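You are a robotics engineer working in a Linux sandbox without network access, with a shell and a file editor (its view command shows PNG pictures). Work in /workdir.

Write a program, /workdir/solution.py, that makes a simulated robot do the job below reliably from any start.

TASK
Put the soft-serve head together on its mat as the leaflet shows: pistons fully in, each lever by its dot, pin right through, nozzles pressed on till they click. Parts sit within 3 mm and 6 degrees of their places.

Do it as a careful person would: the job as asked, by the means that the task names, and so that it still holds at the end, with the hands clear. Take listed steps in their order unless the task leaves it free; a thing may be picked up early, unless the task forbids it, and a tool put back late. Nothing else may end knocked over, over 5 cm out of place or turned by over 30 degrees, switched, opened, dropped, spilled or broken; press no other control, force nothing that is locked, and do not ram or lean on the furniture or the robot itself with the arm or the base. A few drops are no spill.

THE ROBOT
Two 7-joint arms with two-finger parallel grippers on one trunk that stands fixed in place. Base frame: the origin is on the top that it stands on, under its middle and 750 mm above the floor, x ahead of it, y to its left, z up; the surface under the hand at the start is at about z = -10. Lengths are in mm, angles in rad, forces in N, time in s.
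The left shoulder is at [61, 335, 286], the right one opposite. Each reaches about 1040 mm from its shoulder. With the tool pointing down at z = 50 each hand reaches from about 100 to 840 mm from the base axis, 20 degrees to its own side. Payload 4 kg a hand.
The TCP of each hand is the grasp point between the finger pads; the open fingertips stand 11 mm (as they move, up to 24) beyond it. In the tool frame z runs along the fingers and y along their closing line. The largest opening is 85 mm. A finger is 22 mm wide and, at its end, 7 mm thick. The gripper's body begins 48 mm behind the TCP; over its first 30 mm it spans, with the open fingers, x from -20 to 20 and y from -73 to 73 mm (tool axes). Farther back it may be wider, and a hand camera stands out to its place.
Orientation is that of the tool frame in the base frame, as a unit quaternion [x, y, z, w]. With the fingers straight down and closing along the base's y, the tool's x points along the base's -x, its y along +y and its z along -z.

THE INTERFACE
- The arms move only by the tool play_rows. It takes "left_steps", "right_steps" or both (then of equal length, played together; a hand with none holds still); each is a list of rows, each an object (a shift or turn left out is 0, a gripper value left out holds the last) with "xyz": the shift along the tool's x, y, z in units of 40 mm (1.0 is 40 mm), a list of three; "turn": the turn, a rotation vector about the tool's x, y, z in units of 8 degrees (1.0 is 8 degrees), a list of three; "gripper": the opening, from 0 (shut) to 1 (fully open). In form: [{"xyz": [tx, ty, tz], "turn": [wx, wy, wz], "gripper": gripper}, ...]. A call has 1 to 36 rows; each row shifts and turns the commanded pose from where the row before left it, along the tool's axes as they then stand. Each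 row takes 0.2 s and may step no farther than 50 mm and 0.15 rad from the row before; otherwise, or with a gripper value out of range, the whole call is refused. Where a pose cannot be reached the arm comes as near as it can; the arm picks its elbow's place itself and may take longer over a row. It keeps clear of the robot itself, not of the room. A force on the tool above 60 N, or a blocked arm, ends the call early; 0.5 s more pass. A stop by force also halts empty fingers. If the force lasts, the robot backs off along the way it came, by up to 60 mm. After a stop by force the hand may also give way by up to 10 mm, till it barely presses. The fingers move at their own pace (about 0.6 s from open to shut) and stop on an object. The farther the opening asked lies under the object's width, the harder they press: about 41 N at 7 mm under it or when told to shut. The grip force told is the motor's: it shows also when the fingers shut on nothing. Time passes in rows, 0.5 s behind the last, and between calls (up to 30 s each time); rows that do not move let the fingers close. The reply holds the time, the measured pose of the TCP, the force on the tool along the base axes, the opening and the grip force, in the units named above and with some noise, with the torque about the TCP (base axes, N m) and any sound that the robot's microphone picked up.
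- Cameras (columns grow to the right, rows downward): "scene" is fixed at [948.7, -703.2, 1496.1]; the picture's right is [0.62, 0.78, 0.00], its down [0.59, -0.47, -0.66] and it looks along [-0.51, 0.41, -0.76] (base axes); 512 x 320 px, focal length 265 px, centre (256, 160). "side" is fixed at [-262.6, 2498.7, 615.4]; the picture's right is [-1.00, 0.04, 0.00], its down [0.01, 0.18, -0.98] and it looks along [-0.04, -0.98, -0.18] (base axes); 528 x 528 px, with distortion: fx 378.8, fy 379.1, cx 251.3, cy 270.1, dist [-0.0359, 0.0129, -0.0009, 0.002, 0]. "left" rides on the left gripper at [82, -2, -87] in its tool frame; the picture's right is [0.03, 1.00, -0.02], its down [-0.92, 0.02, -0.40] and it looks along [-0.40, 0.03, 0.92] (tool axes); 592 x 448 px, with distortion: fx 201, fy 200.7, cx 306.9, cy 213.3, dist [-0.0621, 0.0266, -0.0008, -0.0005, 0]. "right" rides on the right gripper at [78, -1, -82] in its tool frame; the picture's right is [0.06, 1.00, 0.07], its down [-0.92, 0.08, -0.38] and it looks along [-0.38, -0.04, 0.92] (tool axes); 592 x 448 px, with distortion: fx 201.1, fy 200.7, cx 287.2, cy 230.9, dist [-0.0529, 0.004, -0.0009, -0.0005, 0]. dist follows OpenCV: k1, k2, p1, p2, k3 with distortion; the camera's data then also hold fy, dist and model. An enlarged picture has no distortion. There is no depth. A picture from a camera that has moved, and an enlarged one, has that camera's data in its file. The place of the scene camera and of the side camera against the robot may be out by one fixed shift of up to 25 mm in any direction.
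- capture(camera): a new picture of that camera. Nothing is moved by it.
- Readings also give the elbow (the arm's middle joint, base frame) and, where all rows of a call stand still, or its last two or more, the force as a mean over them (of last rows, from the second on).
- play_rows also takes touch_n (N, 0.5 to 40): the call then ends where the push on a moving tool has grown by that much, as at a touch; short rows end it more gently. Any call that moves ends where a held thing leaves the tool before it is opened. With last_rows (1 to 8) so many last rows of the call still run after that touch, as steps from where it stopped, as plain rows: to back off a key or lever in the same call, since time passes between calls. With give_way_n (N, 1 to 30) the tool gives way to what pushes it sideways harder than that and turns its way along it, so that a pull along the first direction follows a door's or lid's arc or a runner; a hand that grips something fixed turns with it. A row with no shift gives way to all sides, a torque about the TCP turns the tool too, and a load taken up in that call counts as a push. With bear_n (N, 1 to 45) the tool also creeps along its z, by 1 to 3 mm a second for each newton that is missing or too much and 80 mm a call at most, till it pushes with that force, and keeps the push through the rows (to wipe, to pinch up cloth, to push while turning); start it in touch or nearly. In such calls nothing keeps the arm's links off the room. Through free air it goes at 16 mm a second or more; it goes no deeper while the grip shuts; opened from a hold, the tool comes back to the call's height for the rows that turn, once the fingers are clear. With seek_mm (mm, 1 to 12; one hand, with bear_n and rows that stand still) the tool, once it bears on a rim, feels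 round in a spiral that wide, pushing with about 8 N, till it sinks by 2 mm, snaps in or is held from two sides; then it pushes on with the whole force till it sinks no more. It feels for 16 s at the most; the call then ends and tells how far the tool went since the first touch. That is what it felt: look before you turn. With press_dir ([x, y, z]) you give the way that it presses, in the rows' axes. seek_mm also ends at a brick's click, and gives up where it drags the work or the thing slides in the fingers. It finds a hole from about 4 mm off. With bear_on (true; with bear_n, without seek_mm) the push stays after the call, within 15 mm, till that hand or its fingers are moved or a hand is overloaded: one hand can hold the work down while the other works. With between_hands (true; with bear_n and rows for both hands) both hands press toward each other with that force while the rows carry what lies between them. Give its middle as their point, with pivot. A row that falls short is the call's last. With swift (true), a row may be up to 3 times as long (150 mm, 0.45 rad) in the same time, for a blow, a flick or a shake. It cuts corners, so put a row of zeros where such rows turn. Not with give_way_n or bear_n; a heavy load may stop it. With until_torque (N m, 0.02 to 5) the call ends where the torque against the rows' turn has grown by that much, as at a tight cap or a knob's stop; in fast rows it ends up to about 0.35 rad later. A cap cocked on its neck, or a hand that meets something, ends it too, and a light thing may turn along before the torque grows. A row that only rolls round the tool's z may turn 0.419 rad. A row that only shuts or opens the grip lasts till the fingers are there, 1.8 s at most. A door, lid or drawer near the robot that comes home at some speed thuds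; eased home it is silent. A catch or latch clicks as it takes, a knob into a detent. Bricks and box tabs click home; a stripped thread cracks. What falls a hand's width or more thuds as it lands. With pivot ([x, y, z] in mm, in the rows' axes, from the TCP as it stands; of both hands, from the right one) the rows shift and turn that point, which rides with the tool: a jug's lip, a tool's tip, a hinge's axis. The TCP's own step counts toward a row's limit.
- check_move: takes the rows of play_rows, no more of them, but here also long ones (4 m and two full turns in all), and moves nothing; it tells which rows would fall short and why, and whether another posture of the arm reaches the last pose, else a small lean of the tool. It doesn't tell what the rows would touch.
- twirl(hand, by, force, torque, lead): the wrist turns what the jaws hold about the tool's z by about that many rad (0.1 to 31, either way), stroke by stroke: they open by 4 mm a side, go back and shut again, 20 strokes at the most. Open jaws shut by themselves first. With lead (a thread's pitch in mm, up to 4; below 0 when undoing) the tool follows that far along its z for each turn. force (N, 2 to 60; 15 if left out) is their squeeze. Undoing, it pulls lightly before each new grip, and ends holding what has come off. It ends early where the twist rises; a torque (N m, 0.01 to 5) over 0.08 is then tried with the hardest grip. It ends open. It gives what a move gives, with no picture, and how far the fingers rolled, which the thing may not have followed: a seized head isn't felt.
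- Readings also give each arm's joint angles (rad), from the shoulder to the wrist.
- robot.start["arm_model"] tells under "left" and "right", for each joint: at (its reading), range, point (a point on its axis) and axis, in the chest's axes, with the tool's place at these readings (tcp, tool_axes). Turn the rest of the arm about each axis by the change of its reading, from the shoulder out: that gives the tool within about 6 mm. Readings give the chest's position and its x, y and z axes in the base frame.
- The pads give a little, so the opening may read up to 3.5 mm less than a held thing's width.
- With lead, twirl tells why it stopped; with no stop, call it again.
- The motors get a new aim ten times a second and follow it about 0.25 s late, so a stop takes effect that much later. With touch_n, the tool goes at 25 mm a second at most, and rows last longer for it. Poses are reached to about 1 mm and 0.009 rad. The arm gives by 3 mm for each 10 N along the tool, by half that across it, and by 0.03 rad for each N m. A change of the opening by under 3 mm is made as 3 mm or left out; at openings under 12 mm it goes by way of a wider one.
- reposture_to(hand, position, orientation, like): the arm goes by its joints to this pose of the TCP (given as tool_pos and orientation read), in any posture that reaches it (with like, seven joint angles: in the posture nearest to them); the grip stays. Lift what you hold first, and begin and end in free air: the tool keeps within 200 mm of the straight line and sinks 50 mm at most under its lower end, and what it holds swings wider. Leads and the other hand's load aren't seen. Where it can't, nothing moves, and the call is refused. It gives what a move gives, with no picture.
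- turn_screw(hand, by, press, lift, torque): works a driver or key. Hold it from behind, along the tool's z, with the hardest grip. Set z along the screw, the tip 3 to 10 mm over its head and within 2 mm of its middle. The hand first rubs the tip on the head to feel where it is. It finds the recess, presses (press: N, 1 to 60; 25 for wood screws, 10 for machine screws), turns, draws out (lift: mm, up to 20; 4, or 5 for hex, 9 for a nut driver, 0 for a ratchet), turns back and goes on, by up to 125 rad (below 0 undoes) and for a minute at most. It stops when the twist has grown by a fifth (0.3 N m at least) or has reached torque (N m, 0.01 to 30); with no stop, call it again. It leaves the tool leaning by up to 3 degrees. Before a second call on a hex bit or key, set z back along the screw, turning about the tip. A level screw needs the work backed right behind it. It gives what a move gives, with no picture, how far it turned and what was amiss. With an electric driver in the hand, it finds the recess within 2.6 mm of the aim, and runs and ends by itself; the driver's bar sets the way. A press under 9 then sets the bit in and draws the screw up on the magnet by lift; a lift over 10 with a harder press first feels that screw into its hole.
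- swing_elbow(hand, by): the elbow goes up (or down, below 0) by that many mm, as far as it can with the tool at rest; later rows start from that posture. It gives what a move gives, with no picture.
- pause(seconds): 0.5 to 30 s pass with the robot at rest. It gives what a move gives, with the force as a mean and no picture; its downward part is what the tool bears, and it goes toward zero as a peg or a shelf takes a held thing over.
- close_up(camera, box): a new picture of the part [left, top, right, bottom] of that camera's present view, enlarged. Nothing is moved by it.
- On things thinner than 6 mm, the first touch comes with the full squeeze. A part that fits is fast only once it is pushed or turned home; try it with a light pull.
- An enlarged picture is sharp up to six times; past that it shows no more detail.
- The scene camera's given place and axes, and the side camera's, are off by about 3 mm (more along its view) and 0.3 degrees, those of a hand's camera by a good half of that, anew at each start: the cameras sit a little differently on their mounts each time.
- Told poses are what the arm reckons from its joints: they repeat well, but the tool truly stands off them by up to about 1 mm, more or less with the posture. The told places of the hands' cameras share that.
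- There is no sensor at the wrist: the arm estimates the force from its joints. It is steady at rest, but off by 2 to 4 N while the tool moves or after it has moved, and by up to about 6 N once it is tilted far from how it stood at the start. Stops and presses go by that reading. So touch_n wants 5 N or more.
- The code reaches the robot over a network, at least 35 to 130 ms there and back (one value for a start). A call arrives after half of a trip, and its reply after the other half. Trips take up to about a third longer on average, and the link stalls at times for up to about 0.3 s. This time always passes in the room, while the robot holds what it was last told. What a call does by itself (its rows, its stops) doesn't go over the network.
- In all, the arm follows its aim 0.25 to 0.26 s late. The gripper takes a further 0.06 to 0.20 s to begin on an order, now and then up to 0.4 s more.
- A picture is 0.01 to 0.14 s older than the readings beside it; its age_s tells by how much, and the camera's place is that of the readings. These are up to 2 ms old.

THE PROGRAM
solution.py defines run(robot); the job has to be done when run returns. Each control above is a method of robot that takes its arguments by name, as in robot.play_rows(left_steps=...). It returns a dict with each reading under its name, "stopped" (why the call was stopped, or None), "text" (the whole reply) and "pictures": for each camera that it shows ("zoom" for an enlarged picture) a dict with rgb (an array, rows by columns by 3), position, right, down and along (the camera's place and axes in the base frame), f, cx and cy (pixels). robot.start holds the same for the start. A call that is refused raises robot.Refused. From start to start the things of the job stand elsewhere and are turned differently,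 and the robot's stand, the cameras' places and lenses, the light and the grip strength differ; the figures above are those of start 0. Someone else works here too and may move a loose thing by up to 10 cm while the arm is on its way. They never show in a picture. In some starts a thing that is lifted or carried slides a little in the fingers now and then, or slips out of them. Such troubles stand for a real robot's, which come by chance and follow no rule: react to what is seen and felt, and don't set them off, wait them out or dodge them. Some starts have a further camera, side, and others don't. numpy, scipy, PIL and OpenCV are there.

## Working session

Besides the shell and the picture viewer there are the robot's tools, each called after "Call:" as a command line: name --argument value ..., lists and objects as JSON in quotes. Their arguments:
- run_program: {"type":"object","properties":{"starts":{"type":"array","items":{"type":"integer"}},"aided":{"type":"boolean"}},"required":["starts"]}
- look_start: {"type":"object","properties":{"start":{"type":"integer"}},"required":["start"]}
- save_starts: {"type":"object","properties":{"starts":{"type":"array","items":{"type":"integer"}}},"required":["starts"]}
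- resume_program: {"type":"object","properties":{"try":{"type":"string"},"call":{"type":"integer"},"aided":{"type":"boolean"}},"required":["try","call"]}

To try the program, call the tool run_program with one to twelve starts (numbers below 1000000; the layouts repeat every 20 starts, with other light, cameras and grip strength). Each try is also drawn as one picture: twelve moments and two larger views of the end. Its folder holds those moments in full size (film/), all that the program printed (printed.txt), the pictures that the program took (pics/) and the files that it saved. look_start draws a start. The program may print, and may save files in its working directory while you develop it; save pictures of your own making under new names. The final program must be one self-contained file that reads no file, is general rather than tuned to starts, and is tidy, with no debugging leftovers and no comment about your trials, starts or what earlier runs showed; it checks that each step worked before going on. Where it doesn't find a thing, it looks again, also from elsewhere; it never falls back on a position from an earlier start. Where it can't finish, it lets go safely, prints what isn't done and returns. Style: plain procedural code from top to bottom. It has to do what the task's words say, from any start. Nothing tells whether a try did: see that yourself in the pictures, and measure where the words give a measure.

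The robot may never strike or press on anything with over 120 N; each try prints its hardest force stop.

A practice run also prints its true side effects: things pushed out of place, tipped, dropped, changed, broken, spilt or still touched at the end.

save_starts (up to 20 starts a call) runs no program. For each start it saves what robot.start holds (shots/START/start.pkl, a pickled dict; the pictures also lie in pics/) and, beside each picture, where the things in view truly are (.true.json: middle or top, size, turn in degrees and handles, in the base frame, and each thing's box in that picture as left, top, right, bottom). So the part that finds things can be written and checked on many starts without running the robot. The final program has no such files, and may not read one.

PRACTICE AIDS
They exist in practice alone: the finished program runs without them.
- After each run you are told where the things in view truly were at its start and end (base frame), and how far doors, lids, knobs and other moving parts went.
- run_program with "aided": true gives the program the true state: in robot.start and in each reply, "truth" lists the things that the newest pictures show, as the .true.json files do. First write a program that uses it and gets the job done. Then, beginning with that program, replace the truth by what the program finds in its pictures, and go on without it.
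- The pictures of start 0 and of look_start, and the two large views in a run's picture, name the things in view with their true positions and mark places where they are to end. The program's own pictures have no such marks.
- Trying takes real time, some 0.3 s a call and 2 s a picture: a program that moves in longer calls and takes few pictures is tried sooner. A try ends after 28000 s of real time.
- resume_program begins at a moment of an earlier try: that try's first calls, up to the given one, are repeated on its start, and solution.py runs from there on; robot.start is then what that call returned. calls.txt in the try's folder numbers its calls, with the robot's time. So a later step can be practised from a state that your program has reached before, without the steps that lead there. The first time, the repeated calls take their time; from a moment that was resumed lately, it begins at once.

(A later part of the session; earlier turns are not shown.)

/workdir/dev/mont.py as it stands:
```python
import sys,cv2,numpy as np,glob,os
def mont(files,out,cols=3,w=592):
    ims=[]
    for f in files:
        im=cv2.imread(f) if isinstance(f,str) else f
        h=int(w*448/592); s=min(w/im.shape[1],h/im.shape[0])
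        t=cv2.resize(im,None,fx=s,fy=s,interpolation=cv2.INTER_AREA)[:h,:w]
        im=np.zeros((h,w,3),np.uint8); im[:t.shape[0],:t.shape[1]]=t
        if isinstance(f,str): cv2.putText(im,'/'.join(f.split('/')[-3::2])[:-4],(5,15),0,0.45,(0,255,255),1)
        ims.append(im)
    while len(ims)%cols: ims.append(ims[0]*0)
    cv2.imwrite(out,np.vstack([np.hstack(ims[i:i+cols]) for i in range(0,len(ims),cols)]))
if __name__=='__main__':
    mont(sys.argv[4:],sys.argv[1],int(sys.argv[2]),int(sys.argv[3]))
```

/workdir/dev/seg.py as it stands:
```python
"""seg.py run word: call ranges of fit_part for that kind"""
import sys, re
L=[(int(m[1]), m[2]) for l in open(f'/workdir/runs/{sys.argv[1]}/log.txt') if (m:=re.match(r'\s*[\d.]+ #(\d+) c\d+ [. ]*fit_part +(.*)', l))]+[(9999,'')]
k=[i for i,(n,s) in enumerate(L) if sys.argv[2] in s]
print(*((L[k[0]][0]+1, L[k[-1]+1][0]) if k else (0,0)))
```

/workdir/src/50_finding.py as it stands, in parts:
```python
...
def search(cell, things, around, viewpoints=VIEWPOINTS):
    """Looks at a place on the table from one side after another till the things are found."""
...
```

View /workdir/v/a.png

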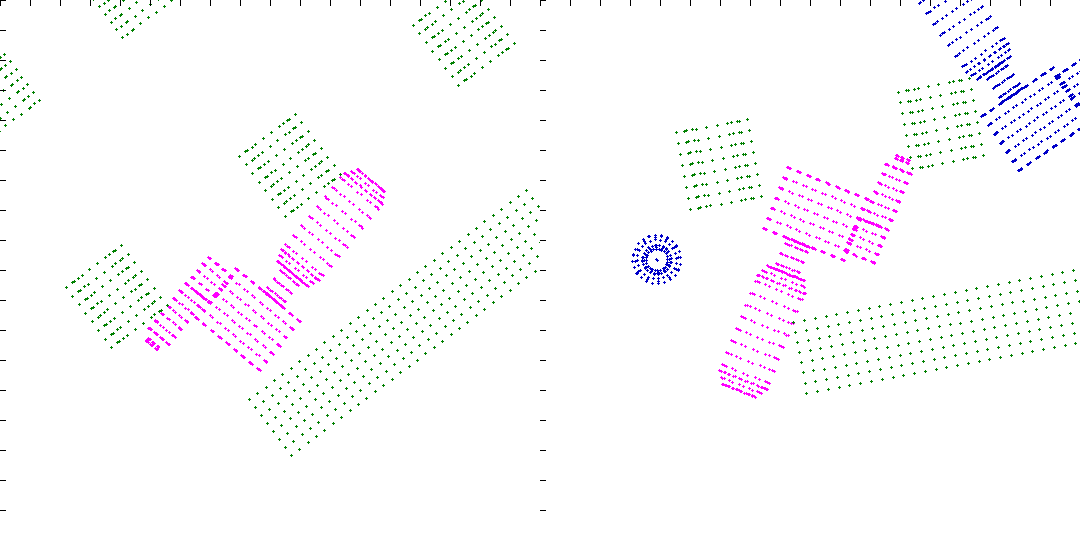

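```bash
cd /workdir && cat dev/mc.py dev/ed.py; for r in 123 135 137; do echo == $r; python dev/lg.py 024_start$r $(python dev/seg.py 024_start$r yellow) 'stand_aside|recognise \D*[012]?\d%|follow block' | cut -c1-170 | head -42; done
```

```text
"""Monte Carlo: parts lying flat anywhere on the lever board"""
exec(open('/workdir/dev/mock.py').read().split('for f in files[int')[0])
rng=np.random.default_rng(int(sys.argv[1])); res=collections.Counter(); files = sorted(glob.glob('/workdir/dev/cells/*')); t0=time.time()
while time.time()-t0<200:
    d = pickle.load(open(rng.choice(files), 'rb')); camera_in_tool = lambda s, h: d['camera'][h]
    cell = new_cell(Fake(d['reading'])); cell.table = d['table']; cell.parts = list_parts(d['things'][0][2], COLOURS); cell.things += cell.parts + [new_thing(t[0]) for t in d['things'][14:]]
    for t, (k, c, s, p) in zip(cell.things, d['things']): resize(t, s); t.pose = p if c is None else None
    part=cell.parts[rng.choice([3,6,8])]; B=cell.things[-1]
    for _ in range(200):
        pose=B.pose@frame((rng.uniform(-100,100),rng.uniform(-90,90),0),turn(rng.uniform(0,7)*Z)@axes_along(X,Z*rng.choice([1,-1])))
        pose=shifted(pose,(B.pose[2,3]+9.6*B.scale-lowest(part.form,pose))*Z)
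        if distance_to(B.form,B.pose,apply(pose,part.form.skin)).min()>-0.3: break
    part.pose=pose; t=time.time(); r=best_pick(cell,part); res[part.kind, r and round(r.opening-r.width)]+=1; res['tmax']=max(res['tmax'],round(time.time()-t))
    if not r: print(part.kind,_fmt(inverse(B.pose)@pose))
print(sorted(res.items(),key=str))
def sub(p, a, b, n=1):
    p = '/workdir/src/' + p; s = open(p).read(); assert s.count(a) >= 1, (p, a); assert n == 0 or s.count(a) == n, (p, a, s.count(a)); open(p, 'w').write(s.replace(a, b))
def redef(p, name, new):
    import re
    p = '/workdir/src/' + p; s = open(p).read(); a = s.index(f'def {name}(')
    m = re.search(r'\n\n\n(?=\S)|\n*\Z', s[a:]); b = a + m.start()
    open(p, 'w').write(s[:a] + new.strip('\n') + s[b:] if new else s[:a] + s[a + m.end():])
== 123
764 #451 f yellow lever 0.67 g9 err[-0.4 0.4 -0.4] 
    30.6/-0/z2
769 #455 close_on right yellow lever -> True
769 #455 grab right 16.7
771 #457 f yellow lever 0.62 g1 moved [-0.1 0.2 0.6] 0.5deg err[-0.4 0.5 0.2] 
771 #457 hand_over right yellow lever 
783 #464 f yellow lever 0.63 g1 moved [0.9 -1.3 0.8] 1.6deg err[-0.1 -0.6 0.3] 
    168.7/-0/z2
787 #467 close_on left yellow lever -> True
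787 #467 grab left 16.7
787 #467 let_go right 30.7 
789 #469 hand_over -> left
789 #470 f yellow lever 0.52 g1 moved [0.2 0.1 0.5] 1.6deg err[0.1 -0.2 1.3] 
789 #470 insert  left yellow lever 
796 #473 f yellow lever 0.52 g1 moved [0.3 -0.1 -0.4] 2.7deg err[0.8 -0.5 0.5] seat[-1.3 1.2 55] tilt[-0.1 0.1] roll-2.8
799 #475 enter  [left right] yellow lev
799 #477 f yellow lever 0.53 g1 moved [-0.1 0.6 -0.3] 1.7deg err[0.3 -0.1 0.1] seat[-2.1 1.5 54.6] tilt[0.7 0.4] roll-1.3
801 #480 f yellow lever 0.53 g1 moved [0 -0.1 0.2] 0.4deg err[0.3 0.4 0.1] seat[0.4 0.2 24.6] tilt[0.1 -0.2] roll0.2
    !20.5/-0/y1
805 #485 f yellow lever 0.54 g1 moved [0.1 -0.2 -0.2] 0.3deg err[0.3 -0.3 -0.3] seat[-0.3 -0.5 24.3] tilt[-0.2 0.3] roll0
    !20.3/20/z1
809 #491 f yellow lever 0.51 g1 moved [-0.3 0 -0.1] 0.4deg err[-0.1 0.1 -0.3] seat[-0.5 0.1 24.3] tilt[-0.5 -0.1] roll0.4
    !20.5/20/z2
814 #497 f yellow lever 0.51 g1 moved [-0.1 0.4 -0.6] 0.5deg err[-0.5 0.3 -0.6] seat[-0.1 0.3 24.1] tilt[0 0] roll0.3
    !19.9/20/z2
819 #503 f yellow lever 0.52 g1 moved [0.5 -0.3 1] 0.8deg err[-0.1 0.1 -0.1] seat[-1 -0.1 24.5] tilt[0.4 -0.2] roll0.5
    !20.8/-0/y1
823 #507 back_out left [0 0 31.1] 
    54.8/0/x-1
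825 #508 withdraw 
825 #508 fit_part yellow lever 
825 #509 f yellow lever 0.58 g1 moved [-0.3 0 0.2] 0.6deg err[-0.2 -0.7 0.4] seat[-0.1 0 55] tilt[0 0.2] roll-0.7
825 #509 insert  left yellow lever 
826 #511 f yellow lever 0.52 g1 moved [0 -0.1 -0.1] 0.3deg err[-0.1 0.3 0] seat[0 0.2 54.5] tilt[-0.1 0.1] roll-0.5
828 #512 enter  [left right] yellow lev
828 #514 f yellow lever 0.55 g1 moved [0.1 0.1 -0.2] 0.3deg err[-0.1 -0.6 -0.1] seat[-0.1 0.3 54.4] tilt[-0.1 0.1] roll-0.8
829 #517 f yellow lever 0.54 g1 moved [0 0.2 -0.2] 0.5deg err[0.4 -0.1 -0.4] seat[0.3 -0.2 24.1] tilt[0.2 0.1] roll-0.8
    !20.3/20/z1
833 #522 f yellow lever 0.56 g1 moved [0.1 0.4 0] 0.3deg err[0.2 0.4 0] seat[0.4 0.1 24.6] tilt[-0.2 0.1] roll-0.5
    !20.3/20/z1
838 #528 f yellow lever 0.52 g1 moved [0.1 -0.7 -0.2] 0.7deg err[0.3 -0.1 -0.3] seat[0.1 -0.1 24.2] tilt[-0.7 -0.1] roll0.6
    !20.3/20/z1
== 135
738 #467 f yellow lever 0.65 g9 err[0.8 0.1 -2.1] 
    -93.5/0/y-2
743 #471 close_on right yellow lever -> True
743 #471 grab right 16.8
744 #473 f yellow lever 0.60 g1 moved [0.4 -0.1 0.3] 0.6deg err[-0.1 -0.7 -1] 
744 #473 hand_over right yellow lever 
767 #478 f yellow lever 0.69 g1 moved [0.2 -1.7 0.8] 0.9deg err[0 -1 -0.4] 
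    165.8/-0/z-2
770 #481 close_on left yellow lever -> True
770 #481 grab left 16.8
770 #481 let_go right 30.8 
773 #483 hand_over -> left
773 #484 f yellow lever 0.75 g1 moved [0.6 -0.4 0.1] 0.5deg err[0.5 -1.4 -0.6] 
773 #484 insert  left yellow lever 
784 #488 f yellow lever 0.51 g1 moved [1.1 -0.4 -0.4] 2.7deg err[1.1 -0.2 -1.5] seat[2.7 -0.6 53.8] tilt[-2 0] roll-1.9
793 #490 enter  [left right] yellow lev
793 #492 f yellow lever 0.49 g1 moved [0.3 0.2 0.8] 3.2deg err[1.2 0.1 -0.2] seat[2 -0.1 55] tilt[-1.1 -0.4] roll-4.9
795 #495 f yellow lever 0.48 g1 moved [0.1 0.2 -0.1] 1.2deg err[2.1 0.4 -0.7] seat[0.5 0.6 23.6] tilt[-0.2 -0.4] roll-1.4
    !19.5/-0/y2
798 #500 f yellow lever 0.49 g1 moved [0.3 -0.1 -0.2] 1.1deg err[1.6 -0.1 -1] seat[0.2 -0.2 23.3] tilt[-0.4 0.1] roll-1.1
    !19.3/-0/y2
802 #506 f yellow lever 0.48 g1 moved [0 -0.2 0.1] 0.3deg err[1.6 -0.2 -0.6] seat[0.1 -0.4 23.7] tilt[0.3 0.3] roll0.1
    !19.3/-0/y3
806 #512 f yellow lever 0.49 g1 moved [-0.1 0.5 0] 0.2deg err[1.9 0.3 -0.1] seat[0.4 0.9 23.2] tilt[-0.3 0.1] roll0.2
    !19.4/0/y1
810 #518 f yellow lever 0.47 g1 moved [-0.1 -0.7 0.1] 0.1deg err[1.9 0.8 -0.7] seat[-0.9 0.5 23.7] tilt[0.2 0.3] roll0.2
    !19.4/0/y1
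814 #522 back_out left [0 0 31] 
    54.3/1/y1
816 #523 withdraw 
816 #523 fit_part yellow lever 
816 #524 f yellow lever 0.61 g1 moved [-0.1 0.8 -1.1] 0.9deg err[1.4 0.4 -2.2] seat[-0.6 1.3 53.1] tilt[-0.2 0.2] roll-1.1
816 #524 insert  left yellow lever 
826 #528 f yellow lever 0.58 g1 moved [-0.3 -0.4 -0.7] 0.2deg err[1.5 0.4 -2.5] seat[0.3 -0.8 53.8] tilt[-0.1 0.3] roll0
836 #530 enter  [left right] yellow lev
836 #532 f yellow lever 0.46 g1 moved [0.3 0.1 1.9] 0.8deg err[1.7 0.2 -0.3] seat[0.7 -0.8 56] tilt[0 0.1] roll0.7
838 #535 f yellow lever 0.50 g1 moved [-0.3 0.2 -0.5] 0.4deg err[1.1 0.9 -1] seat[0.3 -0.6 23.4] tilt[-0.3 0.3] roll0.3
    !18.9/-0/y2
842 #540 f yellow lever 0.47 g1 moved [0.3 -0.1 0.3] 0.3deg err[1.4 0.5 -0.6] seat[-0.1 0.2 23.7] tilt[0.2 0] roll0.2
    !19.3/0/y2
846 #546 f yellow lever 0.47 g1 moved [0.2 -0.3 -0.1] 0.1deg err[1.5 0.2 -0.8] seat[-0.9 -0.2 23.5] tilt[0.1 0.1] roll0.2
    !18.7/-0/y2
== 137
722 #408 f yellow lever 0.69 g9 err[0.1 0 0] 
    60.9/0/z-2
727 #412 close_on right yellow lever -> True
727 #412 grab right 11.5
728 #414 f yellow lever 0.59 g1 moved [0.1 -0.1 -0.8] 0.9deg err[0.1 -0.3 -0.2] 
728 #414 hand_over right yellow lever 
742 #419 f yellow lever 0.73 g1 moved [1.2 0.1 0.4] 0.4deg err[1 0.3 0.5] 
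    153.7/-0/z1
746 #422 close_on left yellow lever -> True
746 #422 grab left 15.5
746 #422 let_go right 25.5 
748 #424 hand_over -> left
748 #425 f yellow lever 0.60 g1 moved [0.1 -1 -0.7] 2deg err[1.2 -0.8 -0.3] 
748 #425 insert  left yellow lever 
763 #429 f yellow lever 0.62 g1 moved [-0.3 -0.2 -0.4] 0.5deg err[0.7 0.8 -1.2] seat[-1.1 -0.8 52.1] tilt[0.3 -0.1] roll-0.5
767 #431 enter  [left right] yellow lev
767 #433 f yellow lever 0.59 g1 moved [0.3 -0.1 1.5] 0.9deg err[0.8 0.7 0] seat[-1.4 -0.9 54.2] tilt[0.9 -0.6] roll0
768 #436 f yellow lever 0.55 g1 moved [0.1 0.1 0.5] 0.2deg err[1 0.4 0.1] seat[0.1 -0.4 23.2] tilt[0 0] roll0.1
    !19.6/20/z3
772 #441 f yellow lever 0.53 g1 moved [-0.1 -0.3 -0.2] 2deg err[0.9 -0.1 0.5] seat[-0.8 0.2 22.8] tilt[0.1 -0.3] roll2
    !19.2/19/z2
776 #447 f yellow lever 0.56 g1 moved [-0.1 0.1 -0.5] 1.9deg err[1.1 0.1 -0.2] seat[0.3 1 23.3] tilt[-0.4 -0.7] roll-1.8
    !19.2/19/z2
781 #453 f yellow lever 0.57 g1 moved [-0.4 0.1 0.4] 1.1deg err[0.9 -0.2 -0.5] seat[0.4 0 23.1] tilt[0 0.3] roll1
    !19.6/1/x-1
785 #459 f yellow lever 0.53 g1 moved [0.7 0 0.4] 0.5deg err[0.9 0.4 -0.1] seat[-1.2 0.6 23] tilt[0.1 -0.2] roll0.5
    !19.6/20/z2
789 #463 back_out left [0 0 31.8] 
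    55.2/0/z1
791 #464 withdraw 
791 #464 fit_part yellow lever 
791 #465 f yellow lever 0.62 g1 moved [0 0.4 -1.5] 2.5deg err[0.8 0.2 -1.5] seat[-0.5 0.4 53.7] tilt[-0.1 0.1] roll-2.5
791 #465 insert  left yellow lever 
792 #467 f yellow lever 0.60 g1 moved [0.5 0.1 -0.1] 0.6deg err[1.1 0.5 -1.1] seat[0.1 -0.2 54] tilt[-0.5 0] roll-0.4
793 #468 enter  [left right] yellow lev
793 #470 f yellow lever 0.57 g1 moved [-0.1 -0.1 0.9] 1deg err[1.3 0.4 0.2] seat[0.2 -0.4 55.5] tilt[0 0] roll0.4
795 #473 f yellow lever 0.55 g1 moved [-0.4 -0.1 0.2] 0.5deg err[0.9 0.2 -0.5] seat[-0.3 0.3 22.9] tilt[0.2 -0.1] roll0.4
    !19.2/19/z2
798 #478 f yellow lever 0.55 g1 moved [0.1 -0.1 0.2] 0.5deg err[0.8 0.5 -0.3] seat[-1.1 0.7 23.2] tilt[-0.4 -0.4] roll0.1
    0.5/0/z1
803 #481 feed  left yellow lever 
803 #481 press  
```

```bash
cd /workdir && grep -E "#(48[0-9]|49[0-9]) " runs/024_start123/log.txt | cut -c1-230 | sed 's/\. \. //g' | head -40; python dev/lg.py 024_start123 528 640 'stand_aside|recognise \D*[012]?\d%|follow block' | cut -c1-170 | head -50; python dev/mont.py v/a.jpg 2 592 runs/024_start123/o0484.jpg runs/024_start123/o0485.jpg runs/024_start135/o0499.jpg runs/024_start135/o0500.jpg
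```

```text
 801.1 #480 c140  follow block True 0.65 [479] 1 moved [ 0.09  0.06 -0.02] 0.0deg err[ 0.9  -0.57  0.38] 
 801.1 #480 c140  follow yellow lever True 0.53 [479, 480] 1 moved [ 0.04 -0.1   0.18] 0.4deg err[0.3  0.38 0.07] seat[ 0.39  0.24 24.62] tilt[ 0.06 -0.16] roll0.2
 802.3 #482 c140  TEXT play_rows stopped in row 5 (left hand): the force on the tool changed by as much as was asked; the commanded pose now lies on the row's line, as far along as th
 804.0 #482 c140 .  glide left 12 8 False off [ 0.49 -0.1  20.52] F [-0.53  1.19  0.8 ] oth [-0.39 -4.21  2.2 ] seat[ 0.17  0.1  20.52] tilt[ 0.22 -0.14] roll0.2
 804.8 #483 c140 .  aim  [left right] yellow lever {rolls=[<[0. 0. 0.] z[0. 0. 1.] x[1. 0. 0.]>] short=0.00} 
 804.8 #485 c140  follow block True 0.66 [484] 1 moved [-0.15 -0.24  0.07] 0.0deg err[ 0.76 -0.82  0.47] 
 804.8 #485 c140  follow yellow lever True 0.54 [484, 485] 1 moved [ 0.1  -0.23 -0.18] 0.3deg err[ 0.32 -0.28 -0.26] seat[-0.3  -0.45 24.26] tilt[-0.25  0.33] roll-0.0
 806.9 #488 c140  TEXT play_rows stopped in row 5 (left hand): the force on the tool changed by as much as was asked; the commanded pose now lies on the row's line, as far along as th
 808.6 #488 c140 .  glide left 12 8 False off [ 0.24 -0.04 20.25] F [-0.39 -0.21  1.  ] oth [-0.39 -4.31  2.1 ] seat[ 1.3  -0.51 20.26] tilt[-0.25  0.33] roll-0.0
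 809.4 #489 c140 .  aim  [left right] yellow lever {rolls=[<[0. 0. 0.] z[0. 0. 1.] x[1. 0. 0.]>] short=0.00} 
 809.4 #491 c140  follow block True 0.65 [490] 1 moved [-0.07  0.08 -0.01] 0.0deg err[ 0.69 -0.74  0.39] 
 809.4 #491 c140  follow yellow lever True 0.51 [490, 491] 1 moved [-0.33 -0.   -0.06] 0.4deg err[-0.08  0.11 -0.27] seat[-0.45  0.09 24.28] tilt[-0.49 -0.14] roll0.4
 811.5 #494 c140  TEXT play_rows stopped in row 6 (left hand): the force on the tool changed by as much as was asked; the commanded pose now lies on the row's line, as far along as th
 813.2 #494 c140 .  glide left 12 8 False off [-0.26 -0.01 20.47] F [0.07 1.1  1.5 ] oth [-0.49 -4.31  2.2 ] seat[-1.11  0.43 20.47] tilt[ 0.11 -0.3 ] roll-0.1
 814.0 #495 c140 .  aim  [left right] yellow lever {rolls=[<[0. 0. 0.] z[0. 0. 1.] x[1. 0. 0.]>] short=0.00} 
 814.0 #497 c140  follow block True 0.64 [496] 1 moved [ 0.03 -0.07 -0.07] 0.0deg err[ 0.72 -0.81  0.33] 
 814.0 #497 c140  follow yellow lever True 0.51 [496, 497] 1 moved [-0.13  0.37 -0.6 ] 0.5deg err[-0.47  0.29 -0.57] seat[-0.13  0.27 24.06] tilt[-0.04  0.03] roll0.3
838 #528 f yellow lever 0.52 g1 moved [0.1 -0.7 -0.2] 0.7deg err[0.3 -0.1 -0.3] seat[0.1 -0.1 24.2] tilt[-0.7 -0.1] roll0.6
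    !20.3/20/z1
842 #534 f yellow lever 0.52 g1 moved [-0.3 0 0.1] 0.3deg err[0 -0.4 0.4] seat[0.3 0.7 23.9] tilt[0 0] roll-0.1
    !20.3/20/z1
847 #540 f yellow lever 0.51 g1 moved [0.3 0 0.1] 0.8deg err[-0.1 -0.7 -0.4] seat[-0.6 0.3 24.2] tilt[-0.1 -0.2] roll0.7
    !20.5/-0/y1
851 #544 back_out left [0 0 30.6] 
    55.5/-0/x0
853 #545 withdraw 
853 #545 lay_down left yellow lever 
    0.0/0/z2
873 #552 let_go left 28.7 
874 #554 TEXT play_rows left hand out of reach, approached as far as the arm can: row 1 (row 1: the arm would meet the robot's body; short 
    !47.4/-22/z1
875 #554 LOSE the yellow lever was laid down
875 #554 fit_part yellow lever 
875 #554 find_again yellow lever 
875 #555 REFUSED reposture_to it found no way there; nothing moved (array([0.2, 1, 0, 1.5, -1.4 , 1, 2.4]), array([-0.6, 0.6, 0 , 1.3, -0.3
882 #557 REFUSED reposture_to it found no way there; nothing moved (array([-0.2, 0.8, 0, 1.4, -0.8, 1.2, 1.1]), array([-0.6, 0.6, 0 , 1.3, 
884 #559 REFUSED reposture_to it found no way there; nothing moved (array([-0.4, 0.7, 0, 1.3, -0.6, 1.3, 0.5]), array([-0.6, 0.6, 0 , 1.3, 
884 #560 REFUSED reposture_to it found no way there; nothing moved (array([-0.4, 0.7, 0, 1.3, -0.6, 1.3, 0.5]), array([-0.5, 0.7, 0, 1.3, -
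888 #561 search  [yellow lever] [ 400.0
888 #561 search  [yellow lever] [ 420 -
888 #561 search  [yellow lever] [420 16
912 #569 recognise yellow lever 53% [566, 569] <[412.2 -13.1 2.6] z[-0.8 -0.6 0] x[-0.1 0.1 -1]> err[0.1 -0.6 -0.2]
912 #569 pick_up yellow lever 
912 #569 best_pick yellow lever -> {hand=right tool=<[-20 20.4 2.6] z[1 0 0] x[0 1 0]> width=37.8 opening=46.8}
924 #572 f yellow lever 0.69 g9 err[-0.7 -0.4 -0.1] 
    20.5/-0/z3
929 #576 close_on right yellow lever -> True
929 #576 grab right 39.2
931 #578 f yellow lever 0.66 g1 moved [0.4 0.3 0.6] 0.9deg err[0.1 0 -0.5] 
931 #578 hand_over right yellow lever 
944 #583 f yellow lever 0.69 g1 moved [0.7 -1 1.3] 2.3deg err[-0.2 -1.2 0.9] 
    168.5/-0/z2
948 #586 close_on left yellow lever -> True
948 #586 grab left 16.7
948 #586 let_go right 53.2 
950 #588 hand_over -> left
950 #589 f yellow lever 0.54 g1 moved [1 -0.5 -0.9] 1deg err[0.8 -1.8 0.1] 
950 #589 insert  left yellow lever 
958 #593 f yellow lever 0.52 g1 moved [0 -0.4 0.4] 0.3deg err[-0.7 -0.3 -0.7] seat[0.3 -0.4 54.5] tilt[0 -0.3] roll0.3
962 #595 enter  [left right] yellow lev
962 #597 f yellow lever 0.55 g1 moved [0 0.6 0.1] 0.6deg err[-0.7 0 0.3] seat[0.2 -0.3 55.9] tilt[-0.1 0.4] roll0.1
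964 #600 f yellow lever 0.53 g1 moved [-0.2 -0.2 0.7] 0.6deg err[-0.1 0.5 0] seat[-0.1 0.6 24.3] tilt[-0.1 -0.2] roll0.8
    0.3/0/y1
968 #602 feed  left yellow lever 
968 #602 press  
    0.3/2/z4 0.3/3/z6 0.3/-0/z2
970 #605 press -> False
```

View /workdir/v/a.jpg

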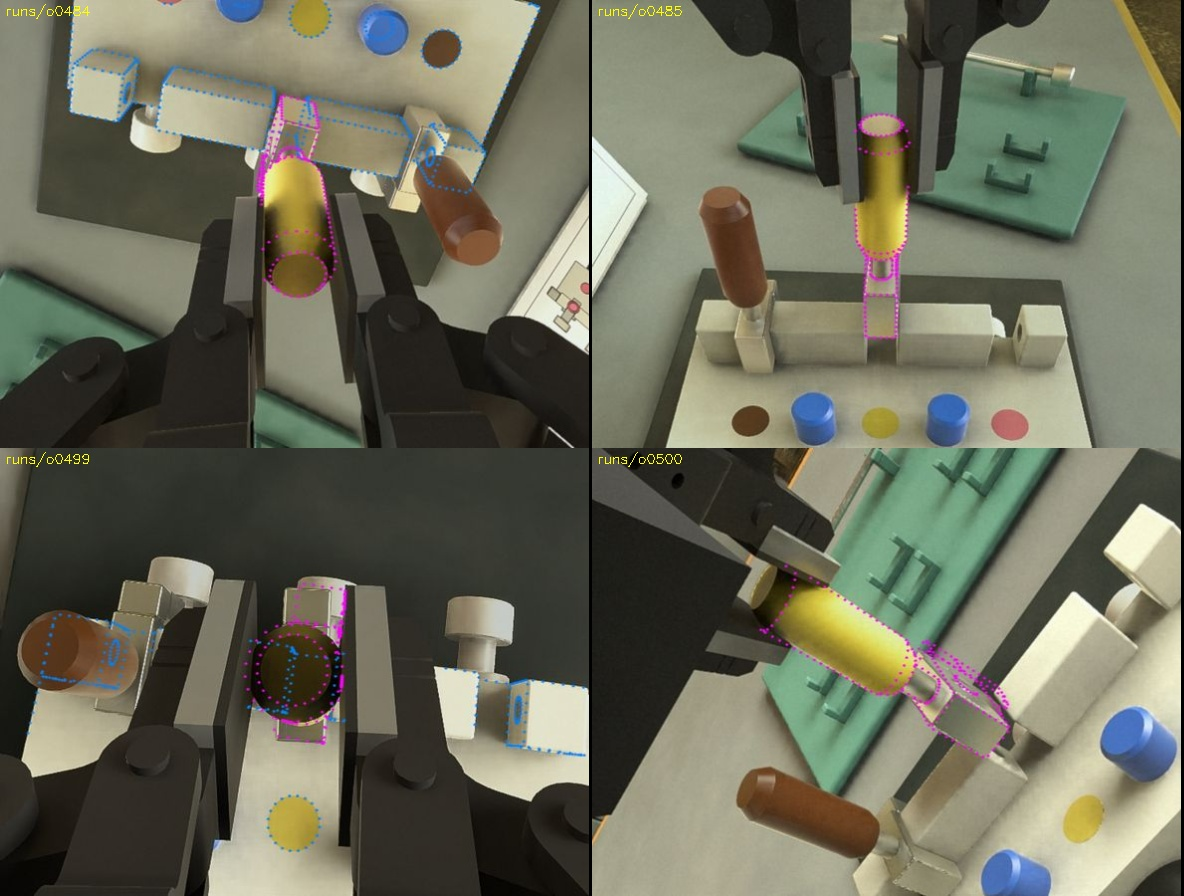

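```bash
cd /workdir && cat > dev/lev.py <<'E'
import glob,re,sys
for r in sorted(glob.glob('/workdir/runs/'+sys.argv[1]+'_start*')):
    try: L=open(r+'/log.txt').read().splitlines()
    except: continue
    out=[]
    for l in L:
        m=re.search(r'enter +\[.*\] (\w)\w+ lever',l)
        if m: out.append('|'+m[1])
        m=re.search(r'glide \w+ 12 8 (\w+) off.*seat\[\s*(\S+)\s+(\S+)\s+(\S+?)\s*\] tilt\[\s*(\S+).*roll(\S+)',l)
        if m: out.append(('' if float(m[4])<5 else '!')+f'{float(m[2]):.1f}'+(f'(r{m[6]})' if abs(float(m[6]))>.9 else '')+('' if float(m[4])<2 or float(m[4])>17 else f'@{m[4]}'))
    print(r[-3:],*out)
E
python dev/lev.py '02[14]'
```

```text
100 |b |y |p
101 |b |y |p
104 |b |y |p
105 |b |y |p
106 |b |y |p
108
109 |b |y |p
112 |b |y |p
116
118 |b |y |p
122 |b !0.9 0.3 |y -0.1 |p 0.5
123 |b !0.5 !0.4 -0.5 |y !0.2 !1.3 !-1.1 !1.7 !-1.1 |y !-0.3 !1.6 !-1.3 !2.4 !-1.8 |y -0.0 |p -0.2
124 |b 0.3 |y -0.1 |p 0.1
130 |b -0.1 |y !1.0 -0.2 |p !0.7 0.2
131 |b -0.1 |y 0.2
133 |b -0.1 |y -0.2 |p -0.4
134 |b -0.1 |y -0.3 |p -0.3
135 |b 0.5 |y !-0.1 !0.4 !-0.4 !1.8 !-1.7 |y !0.2 !0.8 !-0.9 !1.5 !-2.4 |y !-0.1 !0.4 !-0.5 !1.6 !-1.8 |y !-0.4 !0.5 0.1 |p -0.0
136 |b 0.3 |y !0.8 0.2 |p 0.2
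137 |b 0.2 |y !0.8 !0.7 !-1.6 !2.7 !-2.0 |y !1.1 -0.0 |p 0.4
139 |b 0.6 |y -0.3 |p !0.8 0.4
```

```bash
cd /workdir && ls runs/024_start135/pics | tail -5; cat > dev/lev2.py <<'E'
import glob,re,sys
for r in sorted(glob.glob('/workdir/runs/'+sys.argv[1]+'_start*')):
    try: L=open(r+'/log.txt').read().splitlines()
    except: continue
    out=[]
    for l in L:
        m=re.search(r'enter +\[.*?\] (\w\w\w)',l)
        if m: out.append('|'+m[1])
        m=re.search(r'glide \w+ 12 8 (\w+) off.*seat\[\s*(\S+)\s+(\S+)\s+(\S+?)\s*\] tilt',l)
        if m: out.append(f'{float(m[4]):.0f}')
        if 'press_home' in l: out.append('P')
    print(r[-3:],*out)
E
python dev/lev2.py 024
```

```text
813_zoom.png
820_zoom.json
820_zoom.png
821_zoom.json
821_zoom.png
122 |pis 51 |pis 53 |pis 48 |noz 7 |noz 7 |noz 3 |sto 15 |sto 17 |bro 22 0 |yel -0 |pin 0 |pin 142 P
123 |pis 44 |pis 59 |pis 44 |noz 4 |noz 5 |noz 3 |sto 4 |sto 3 |bro 21 21 -0 |yel 21 20 20 20 21 |yel 20 20 20 20 20 |yel 0 |pin 1 |pin 135 P
124 |pis 46 |pis 45 |pis 45 |noz 7 |noz 9 |noz 7 |sto 14 |sto 13 |bro 0 |yel 1 |pin 0 |pin 136 P
130 |pis 62 |pis 45 |pis 45 |noz 8 |noz 6 |noz 7 |sto 15 |sto 13 |bro 0 |yel 20 -0 |pin 20 0 P
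131 |pis 41 |pis 42 |pis 41 |noz 6 |noz 6 |noz 4 |sto 12 |sto 11 P |bro 1 |yel 1
133 |pis 47 |pis 56 |pis 40 |noz 4 |noz 5 |noz 5 |sto 3 |sto 19 18 19 19 3 P |bro 0 |yel 1 |pin -0 |pin 122 P
134 |pis 40 |pis 40 |pis 42 |noz 5 |noz 7 |noz 5 |sto 14 |sto 15 P |bro -0 |yel 0 |pin 0 |pin 121 P
135 |pis 43 |pis 44 |pis 42 |noz 8 |noz 9 |noz 10 7 |sto 3 |sto 17 3 P P P |bro 0 |yel 20 19 19 19 19 |yel 19 19 19 19 19 |yel 20 20 20 20 20 |yel 20 20 0 |pin 0 |pin 130 P
136 |pis 42 |pis 42 |pis 43 |noz 7 |noz 7 |noz 8 |sto 9 |sto 17 3 |bro 0 |yel 19 -1 |pin -0 |pin 130 P
137 |pis 46 |pis 41 |pis 41 |noz 3 |noz 4 |noz 2 |sto 9 |sto 3 |bro 0 |yel 20 19 19 20 20 |yel 19 0 |pin -0 |pin 126 P
139 |pis 45 |pis 45 |pis 44 |noz 7 P |noz 4 P |noz 5 |sto 3 |sto 3 |bro -0 |yel 0 |pin 20 -0 |pin 134 P
```

```bash
cd /workdir && for r in 133 135 ; do echo == $r; python dev/lg.py 024_start$r $(python dev/seg.py 024_start$r stopper) 'stand_aside|recognise \D*[012]?\d%|follow (block|piston)|False 0.\d\d \[.*\] 1\d ' | cut -c1-150 | awk '/fit_part/{n++} n>=1' | head -48; done
```

```text
== 133
505 #311 fit_part stopper 
505 #311 pick_up stopper 
505 #311 best_pick stopper -> {hand=right tool=<[0 0 41.7] z[0 0 -1] x[0.9 0.5 0]> width=14.9 opening=30.9}
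516 #314 f stopper 0.63 g9 err[0 0.3 -0.3] 
    -382.5/-1/y2
521 #318 close_on right stopper -> True
521 #318 grab right 14.8
522 #320 f stopper 0.62 g1 moved [-0.3 0.9 0.5] 5.5deg err[-0.6 0.8 0.8] 
522 #320 insert  right stopper 
524 #322 f stopper 0.59 g1 moved [0.3 -0.1 0.1] 0.2deg err[-0.2 0.6 0.8] seat[0.1 0.3 53.1] tilt[0.3 -0.1]
526 #323 enter  [right left] stopper 
526 #325 f stopper 0.48 g1 moved [-0.1 0 0.3] 0.6deg err[0 0.9 1.4] seat[0.5 -0.5 53.5] tilt[-0.3 0]
528 #328 f stopper 0.49 g1 moved [-0.4 0.1 0.1] 2.2deg err[-0.6 0.9 0.7] seat[-0.9 0 21.7] tilt[1.7 -1]
    !18.8/0/y1
531 #333 f stopper 0.48 g1 moved [0 0 -0.3] 0.2deg err[-0.4 1.2 1.2] seat[0 -0.1 22.5] tilt[0.2 -0.2]
    !18.4/-1/y2
536 #338 f stopper 0.45 g1 moved [0.4 0.1 1] 0.8deg err[-0.4 0.8 1.6] seat[1.6 0.1 22.5] tilt[-0.9 -0.1]
537 #341 f stopper 0.46 g1 moved [0.4 -0.1 0.1] 0.4deg err[0.4 0.1 2.3] seat[1.1 0.5 22.5] tilt[-0.2 0]
    !19.4/0/y2
541 #346 f stopper 0.44 g1 moved [0.5 0.1 0.6] 0.9deg err[0.9 0.1 3.3] seat[1 -0.8 22.4] tilt[0.6 0.8]
542 #349 f stopper 0.46 g1 moved [-0.2 -0.7 -1] 2.3deg err[0.6 -0.1 2] seat[0 0.2 21.1] tilt[-0.3 -2.7]
    !19.2/0/y3
546 #354 f stopper 0.48 g1 moved [0.2 -0.1 -0.1] 4.3deg err[0.5 -0.3 0.9] seat[1.9 -0.2 21.9] tilt[-3.7 -2.8]
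548 #357 f stopper 0.61 g1 moved [-0.2 -0.7 -2] 7.1deg err[0.1 -0.8 -0.2] seat[1.1 0.9 19.7] tilt[-5.9 -3.7]
549 #360 f stopper 0.61 g1 moved [0.5 1 0.4] 0.6deg err[0.6 -0.8 -0.1] seat[-0.2 -0.6 21.8] tilt[0.2 -0.5]
    2.6/-0/z-2
552 #362 feed  right stopper 
552 #362 let_go right 26.8 
555 #366 f stopper 0.59 g1 moved [-0.3 -0.2 -0.6] 0.2deg err[0.1 0.1 0.4] seat[-0.4 -0.2 -0.6] tilt[0.2 0.1]
555 #366 look_over list8 
562 #371 f stopper 0.65 g1 moved [-0.4 -0.2 -0.8] 0.4deg err[-0.2 -0.1 0.2] seat[-0.5 -0.2 -0.8] tilt[0.4 0.1]
562 #371 f stopper 0.62 g1 moved [-0.4 -0.4 -0.2] 0.8deg err[-0.3 0.1 0.7] seat[-0.7 -0.3 -0.2] tilt[0.7 -0.2]
562 #371 fit_part piston 
562 #371 press_home piston 
== 135
482 #297 fit_part stopper 
482 #297 pick_up stopper 
482 #297 best_pick stopper -> {hand=right tool=<[0 0 43.1] z[0 0 -1] x[0.3 -1 0]> width=15.8 opening=31.8}
486 #300 f stopper 0.64 g9 err[-0.8 0.2 -1.2] 
    -80.9/-0/y1
491 #304 close_on right stopper -> True
491 #304 grab right 15
492 #306 f stopper 0.59 g1 moved [-0.3 0.1 0.2] 4.6deg err[-1 1.1 -0.8] 
492 #306 insert  right stopper 
501 #309 f stopper 0.51 g1 moved [0.2 -0.3 0.2] 1deg err[-1 -0.4 -1.3] seat[0.6 -0.6 54.6] tilt[-0.6 0.7]
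508 #311 enter  [right left] stopper 
508 #313 f stopper 0.42 g1 moved [0 0 0.1] 0.3deg err[-0.9 0.5 -1.2] seat[0.9 -0.6 54.7] tilt[-0.7 0.5]
508 #313 f stopper 0.63 g833 err[0.6 0.4 -1] seat[5 -0.3 55.1] tilt[-9.3 0.4]
512 #316 f stopper 0.57 g1 moved [-0.1 0.1 0] 0deg err[0.6 0 -1.1] seat[0 0 22.9] tilt[-0.2 -0.2]
    !17.2/14/z3
515 #321 f stopper 0.55 g1 moved [-0.2 -0.1 -1.1] 0.1deg err[0 -0.2 -1.3] seat[1.2 0.9 23.1] tilt[0.3 0.3]
517 #324 f stopper 0.59 g1 moved [-0.5 0.2 0.7] 1.3deg err[0.3 -0.3 -1.1] seat[0.3 -0.4 22.9] tilt[-1 0.4]
    2.6/0/x2
520 #326 feed  right stopper 
520 #326 let_go right 27 
522 #330 f stopper 0.51 g1 moved [-0.7 -0.7 3.1] 1.1deg err[0.4 -0.6 -1.8] seat[-0.6 -0.5 3.1] tilt[0.2 -1.1]
522 #330 f stopper 0.63 g13 err[0.8 -0.8 -0.3] seat[-0.3 -0.5 4.5] tilt[0.8 -1.3]
522 #330 press_home stopper 
    !93.3/5/z2
536 #337 press  
    93.3/2/z5 93.1/4/z8 93.1/6/z12 93.2/8/z15 92.9/10/z18 92.9/12/z21 92.8/13/z23 93.4/1/z2
543 #345 press -> False
545 #348 f stopper 0.66 g1 moved [2.1 -0.5 0.7] 2.4deg err[2.4 -0.9 -4.1] seat[1.5 0.4 0.7] tilt[2.2 -0.9]
545 #348 look_over list8 
556 #355 f stopper 0.71 g1 moved [-0.4 -0.1 -0.7] 0.6deg err[-0.4 -0.2 -0.6] seat[-0.5 -0.1 -0.7] tilt[0.6 -0.1]
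556 #355 f stopper 0.55 g1 moved [0.9 -0.7 3.2] 2.3deg err[0.4 -1.1 -1.7] seat[0.4 -0.3 3.2] tilt[2.2 -0.6]
556 #355 f stopper 0.63 g13 err[0.2 -1.5 -0.7] seat[0.2 -0.5 4.2] tilt[2.6 -1.1]
556 #355 fit_part stopper 
556 #355 press_home stopper 
    !215.9/1/y2
570 #362 press  
    93.3/2/z3 93.2/4/z6 93.1/6/z9 93.0/8/z13 92.9/10/z16 92.9/12/z20 92.8/14/z23 92.7/16/z27 92.6/18/z30 92.5/21/z34 92.3/22/z37 91.9/24/z40 91.5/25/z
582 #377 press -> False
583 #380 f stopper 0.55 g1 moved [1.4 -0.9 0.2] 2.1deg err[2 -1.5 -2.8] seat[1.1 -0.1 0.2] tilt[1.6 -1.4]
583 #380 look_over list8 
593 #386 f stopper 0.70 g1 moved [-0.4 -0.1 -0.8] 0.5deg err[-0.1 -0.4 -0.6] seat[-0.5 -0.2 -0.8] tilt[0.5 -0.1]
593 #386 f stopper 0.62 g1 moved [0.5 -1.2 1.9] 2.6deg err[0.2 -1.7 -0.8] seat[0 -0.7 1.9] tilt[2.4 -1.1]
593 #386 fit_part stopper 
593 #386 press_home stopper 
    91.1/3/z4
607 #393 press  
    91.0/5/z9 90.9/7/z12 90.8/9/z16 90.8/11/z19 90.7/13/z23 90.7/15/z26 90.6/17/z30 90.5/19/z33 90.3/21/z36 90.0/23/z40 89.3/24/z41 88.4/25/z43 88.3/2
620 #410 press -> False
```

```bash
cd /workdir && grep -h "out of reach" runs/02[14]*/log.txt | cut -c1-260; grep -E "#(54[5-9]|55[0-9]|56[01]) " runs/024_start123/log.txt | sed 's/\. \. //g;s/array//g;s/it found no way there; nothing moved//' | cut -c1-260; grep -c REFUSED runs/024*/log.txt
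```

```text
 874.3 #554 c147 . . .  TEXT play_rows left hand out of reach, approached as far as the arm can: row 1 (row 1: the arm would meet the robot's body; short by 9.0 mm and 0.0 rad)
 792.0 #491 c121 . . . .  TEXT play_rows right hand out of reach, approached as far as the arm can: row 3 (row 3: joint 4 at its end (1 is at the shoulder); short by 12.0 mm and 0.0 rad)
 853.4 #545 c142 .  glide left 25 9 True off [-0.13 -0.05  0.51] F [ 0.5  -0.09 -0.5 ] oth [-0.59 -4.32  2.2 ] seat[-0.08 -0.27 55.5 ] tilt[-0.03  0.15] roll0.1
 853.4 #545 c142  withdraw  
 853.4 #545 c142  lay_down  left yellow lever 
 873.1 #552 c147 .  glide left 20 6 True off [-0.13 -0.09  0.1 ] F [1.18 0.93 1.5 ] oth [-0.39 -4.21  2.2 ] 
 873.1 #552 c147 .  let_go  left 28.70 
 874.3 #554 c147 .  TEXT play_rows left hand out of reach, approached as far as the arm can: row 1 (row 1: the arm would meet the robot's body; short by 9.0 mm and 0.0 rad)
 875.1 #554 c147  glide left 120 False off [ 30.88  19.28 -21.7 ] F [1.18 0.73 1.3 ] oth [-0.49 -4.21  2.1 ] [ 359.8 -123.    47.4]
 875.1 #554 c147 .  LOSE the yellow lever was laid down
 875.1 #554 c147  fit_part  yellow lever 
 875.1 #554 c147 .  find_again  yellow lever 
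 875.1 #554 c148  stand_aside  left -> False
 875.1 #555 c148 .  REFUSED reposture_to  (([ 0.21,  0.98, -0.04,  1.49, -1.4 ,  1.02,  2.41]), ([-0.57,  0.64, -0.  ,  1.29, -0.3 ,  1.41, -0.14]), ([594.7,  69.2, 129.4]), ([ 520., -520.,  220.]))
 881.6 #557 c148 .  REFUSED reposture_to  (([-0.18,  0.81, -0.02,  1.39, -0.85,  1.22,  1.14]), ([-0.57,  0.64, -0.  ,  1.29, -0.3 ,  1.41, -0.14]), ([ 622.3, -203.1,  174.4]), ([ 520., -520.,  220.]))
 884.4 #559 c148 .  REFUSED reposture_to  (([-0.39,  0.73, -0.02,  1.34, -0.57,  1.31,  0.5 ]), ([-0.57,  0.64, -0.  ,  1.29, -0.3 ,  1.41, -0.14]), ([ 590.6, -361.5,  192.3]), ([ 520., -520.,  220.]))
 884.4 #560 c148 .  REFUSED reposture_to  (([-0.39,  0.73, -0.02,  1.34, -0.57,  1.31,  0.5 ]), ([-0.48,  0.69, -0.01,  1.32, -0.43,  1.36,  0.18]), ([ 590.6, -361.5,  192.3]), ([ 560.28, -442.35,  203.97]))
 888.2 #561 c149  stand_aside  right -> True
 888.2 #561 c149  search  [yellow lever] [ 400.01 -100.3    19.41] 
 888.2 #561 c160  search  [yellow lever] [ 420 -160    0] [[-80 66 320] [100 68 320]] 
 888.2 #561 c163  search  [yellow lever] [420 160   0] [[-80 66 320] [100 68 320]] 
runs/024_start122/log.txt:2
runs/024_start123/log.txt:5
runs/024_start124/log.txt:0
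runs/024_start130/log.txt:3
runs/024_start131/log.txt:2
runs/024_start133/log.txt:2
runs/024_start134/log.txt:3
runs/024_start135/log.txt:3
runs/024_start136/log.txt:3
runs/024_start137/log.txt:5
runs/024_start139/log.txt:5
```

```bash
cd /workdir && python dev/lg.py 024_start139 $(python dev/seg.py 024_start139 nozzle) 'stand_aside|recognise \D*[012]?\d%|follow (block|piston)|False 0.\d\d \[.*\] 1\d ' | cut -c1-250 | sed -n 9,34p; python dev/lg.py 024_start133 366 400 'stand_aside|follow (block|stopper)' | cut -c1-200 | head -24; python dev/lg.py 024_start133 $(python dev/seg.py 024_start133 piston | cut -d' ' -f1) 220 'stand_aside|follow (block)' | grep -A7 "feed" | cut -c1-200
```

```text
334 #179 enter  [right] nozzle 
334 #180 f nozzle 0.53 g1 moved [-0.1 0.2 0.1] 0.1deg err[0.1 -0.6 -0.4] 
335 #182 f nozzle 0.54 g1 moved [-0.1 0.2 0.1] 0.7deg err[-0.2 -0.2 -0.1] seat[-0.9 -0.4 15.5] tilt[-0.2 -0.7]
    !7.0/-7/y-3
338 #184 press  
    6.0/-3/y-8 5.3/-7/y-11 1.4/-10/y-15 -0.7/-15/y-18 -0.6/3/x4
344 #189 press -> False
344 #189 let_go right 42 
348 #194 f nozzle NO 0.06 g1 moved [2.1 0.7 -0.4] 105.2deg err[1.3 5.7 -0.1] seat[2.1 -0.3 -0.6] tilt[-0.1 -0.1]
348 #194 f nozzle 0.41 g9 err[-0.6 -0.8 0.2] seat[0 0 5.9] tilt[0.1 -0.1]
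348 #194 press_home nozzle 
355 #197 brace  left nozzle [
    -222.0/-3/y-7
371 #205 press  
    -221.7/-8/y-11 -220.9/-12/y-17 -220.1/-16/y-21 -219.3/-21/y-27
375 #210 TEXT play_rows heard: snap
    -217.3/-25/y-30 588.9/1/x5
377 #211 press -> True
381 #216 fit_part nozzle 
381 #216 pick_up nozzle 
381 #216 best_pick nozzle -> {hand=right tool=<[19.4 5.2 20.6] z[-0.9 -0.2 -0.3] x[-0.2 -0.1 1]> width=30.4 opening=46.4}
388 #220 f nozzle 0.77 g9 err[-0.2 1.1 -0.2] 
    755.6/0/x3
394 #224 close_on right nozzle -> True
394 #224 grab right 30.3
395 #226 f nozzle 0.70 g1 moved [-0.1 -0.2 -0.6] 0.2deg err[-0.7 -0.6 0.1] 
555 #366 look_over list8 
562 #371 f piston 0.67 g1 moved [-0.6 2.8 -0.8] 0.7deg err[0 -0.2 0.5] seat[0.2 0.4 2.9] tilt[-0.4 0.6]
562 #371 f piston NO 0.68 g42 err[0 -0.2 0.5] seat[0.2 0.4 2.9] tilt[-0.4 0.6]
562 #371 f piston 0.67 g1 moved [-0.2 0.1 -0.3] 0.3deg err[-0.6 0.5 0.9] seat[-0.1 0.1 0.1] tilt[-0.1 0.3]
562 #371 f piston NO 0.67 g42 err[-0.6 0.5 0.9] seat[-0.1 0.1 0.1] tilt[-0.1 0.3]
562 #371 f piston 0.65 g1 moved [-0.1 0.2 -0.4] 0.5deg err[-0.5 0 0.9] seat[-0.1 0.1 0.2] tilt[0 0.5]
562 #371 f piston NO 0.65 g42 err[-0.5 0 0.9] seat[-0.1 0.1 0.2] tilt[0 0.5]
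562 #371 fit_part piston 
562 #371 press_home piston 
567 #373 brace  right piston [
    -47.9/0/y1
578 #381 press  
    -48.5/4/y8 -48.8/10/y15 -49.1/16/y24 -48.3/1/y1
582 #385 press -> False
586 #390 f piston 0.62 g1 moved [-0.3 0 0] 0.7deg err[-0.7 -0.2 1.3] seat[0.2 0.3 0.1] tilt[-0.6 -0.4]
586 #390 f piston NO 0.62 g42 err[-0.7 -0.2 1.3] seat[0.2 0.3 0.1] tilt[-0.6 -0.4]
586 #390 fit_part brown lever 
586 #390 pick_up brown lever 
586 #390 best_pick brown lever -> {hand=right tool=<[0 0 77.2] z[0 0 -1] x[0.9 0.5 0]> width=15.9 opening=31.9}
598 #394 f brown lever 0.70 g9 err[0 -0.2 -0.4] 
    104.9/0/z1
603 #398 close_on right brown lever -> True
603 #398 grab right 16.1
604 #400 f brown lever 0.58 g1 moved [-0.7 -0.3 -0.5] 0.3deg err[-0.1 -0.3 -0.7] 
158 #82 feed  left piston 
    !43.3/-1/z-4 44.4/1/z-3 1.3/1/z-3
165 #87 press  
    0.8/5/y6 0.9/11/y14 1.0/0/z-5
169 #90 press -> False
169 #90 let_go left 32.4 
173 #95 f piston 0.67 g1 moved [-0.3 0.3 0.2] 0.6deg err[-0.6 -1.1 0.3] seat[0.1 0.1 0.4] tilt[-0.4 -0.4]
173 #95 f piston NO 0.65 g42 err[-0.6 -1.1 0.3] seat[0.1 0.1 0.4] tilt[-0.4 -0.4]
--
220 #120 feed  left piston 
    !55.6/43/y-2 57.7/1/z-2 14.1/1/z-3 1.1/1/z-4
228 #127 press  
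    -0.2/5/y7 -0.2/10/y14 -0.5/0/z-4
231 #130 press -> False
231 #130 let_go left 32.4 
235 #135 f piston 0.64 g1 moved [-0.4 0.8 0.2] 1deg err[-0.2 0 0.3] seat[-0.2 0.6 0.9] tilt[0 -0.9]
235 #135 f piston NO 0.64 g42 err[-0.2 0 0.3] seat[-0.2 0.6 0.9] tilt[0 -0.9]
--
275 #157 feed  left piston 
    -0.2/-0/y2
278 #159 press  
    -0.2/5/y11 -0.2/8/y15 -0.2/0/y4
281 #162 press -> False
281 #162 let_go left 31.9 
285 #167 f piston 0.52 g1 moved [0 -0.2 -0.1] 0.2deg err[-0.8 -0.5 1.2] seat[-0.1 0.2 -0.2] tilt[0.2 -0.1]
285 #167 f piston NO 0.49 g42 err[-0.8 -0.5 1.2] seat[-0.1 0.2 -0.2] tilt[0.2 -0.1]
```

```bash
cd /workdir && cat dev/resume.py; grep -rh "as far along as" runs/*/printed.txt runs/*/log.txt 2>/dev/null | awk '{print length, $0}' | sort -rn | head -1 | cut -c1-400
```

```text
"""resume.py RUN CALL SCRIPT: builds solution.py that rebuilds the cell of that moment and calls go(cell, args)"""
exec(open('/workdir/dev/ev.py').read())
import base64
run, call, script = sys.argv[1], int(sys.argv[2]), sys.argv[3]
e = [e for e in events(run) if e.n <= call][-1]; cell = e.load()[0]; print('snapshot', e.name, e.n)
for t in cell.things: t.form = None
lens = {}
for h in HANDS:
    lens[h] = json.load(open(sorted(glob.glob(f'/workdir/runs/{run}/pics/*_{h}.json'))[0]))
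blob = base64.b64encode(pickle.dumps((cell, lens))).decode()
src = ''.join(open(f).read() for f in sorted(glob.glob('/workdir/src/*.py'))) + open('/workdir/dev/trace.py').read() + '\n' + open(f'/workdir/dev/{script}.py').read()
src += f'''
def _resumed(robot):
    import base64
    cell, lens = pickle.loads(base64.b64decode({blob!r}))
    for t in cell.things: resize(t, t.scale)
    _cell(cell, robot); _S.n = {call}
    cell.robot.start = dict(robot.start, pictures={{h: dict(lens[h], rgb=np.zeros((448, 592, 3))) for h in HANDS}})
    cell.reading = robot.start
    go(cell)
run = _main(_resumed)
'''
open('/workdir/solution.py', 'w').write(src)
193  532.2 #290 c112 . . . . .  TEXT play_rows stopped in row 9 (right hand): the force on the tool changed by as much as was asked; the commanded pose now lies on the row's line, as far along as t
```

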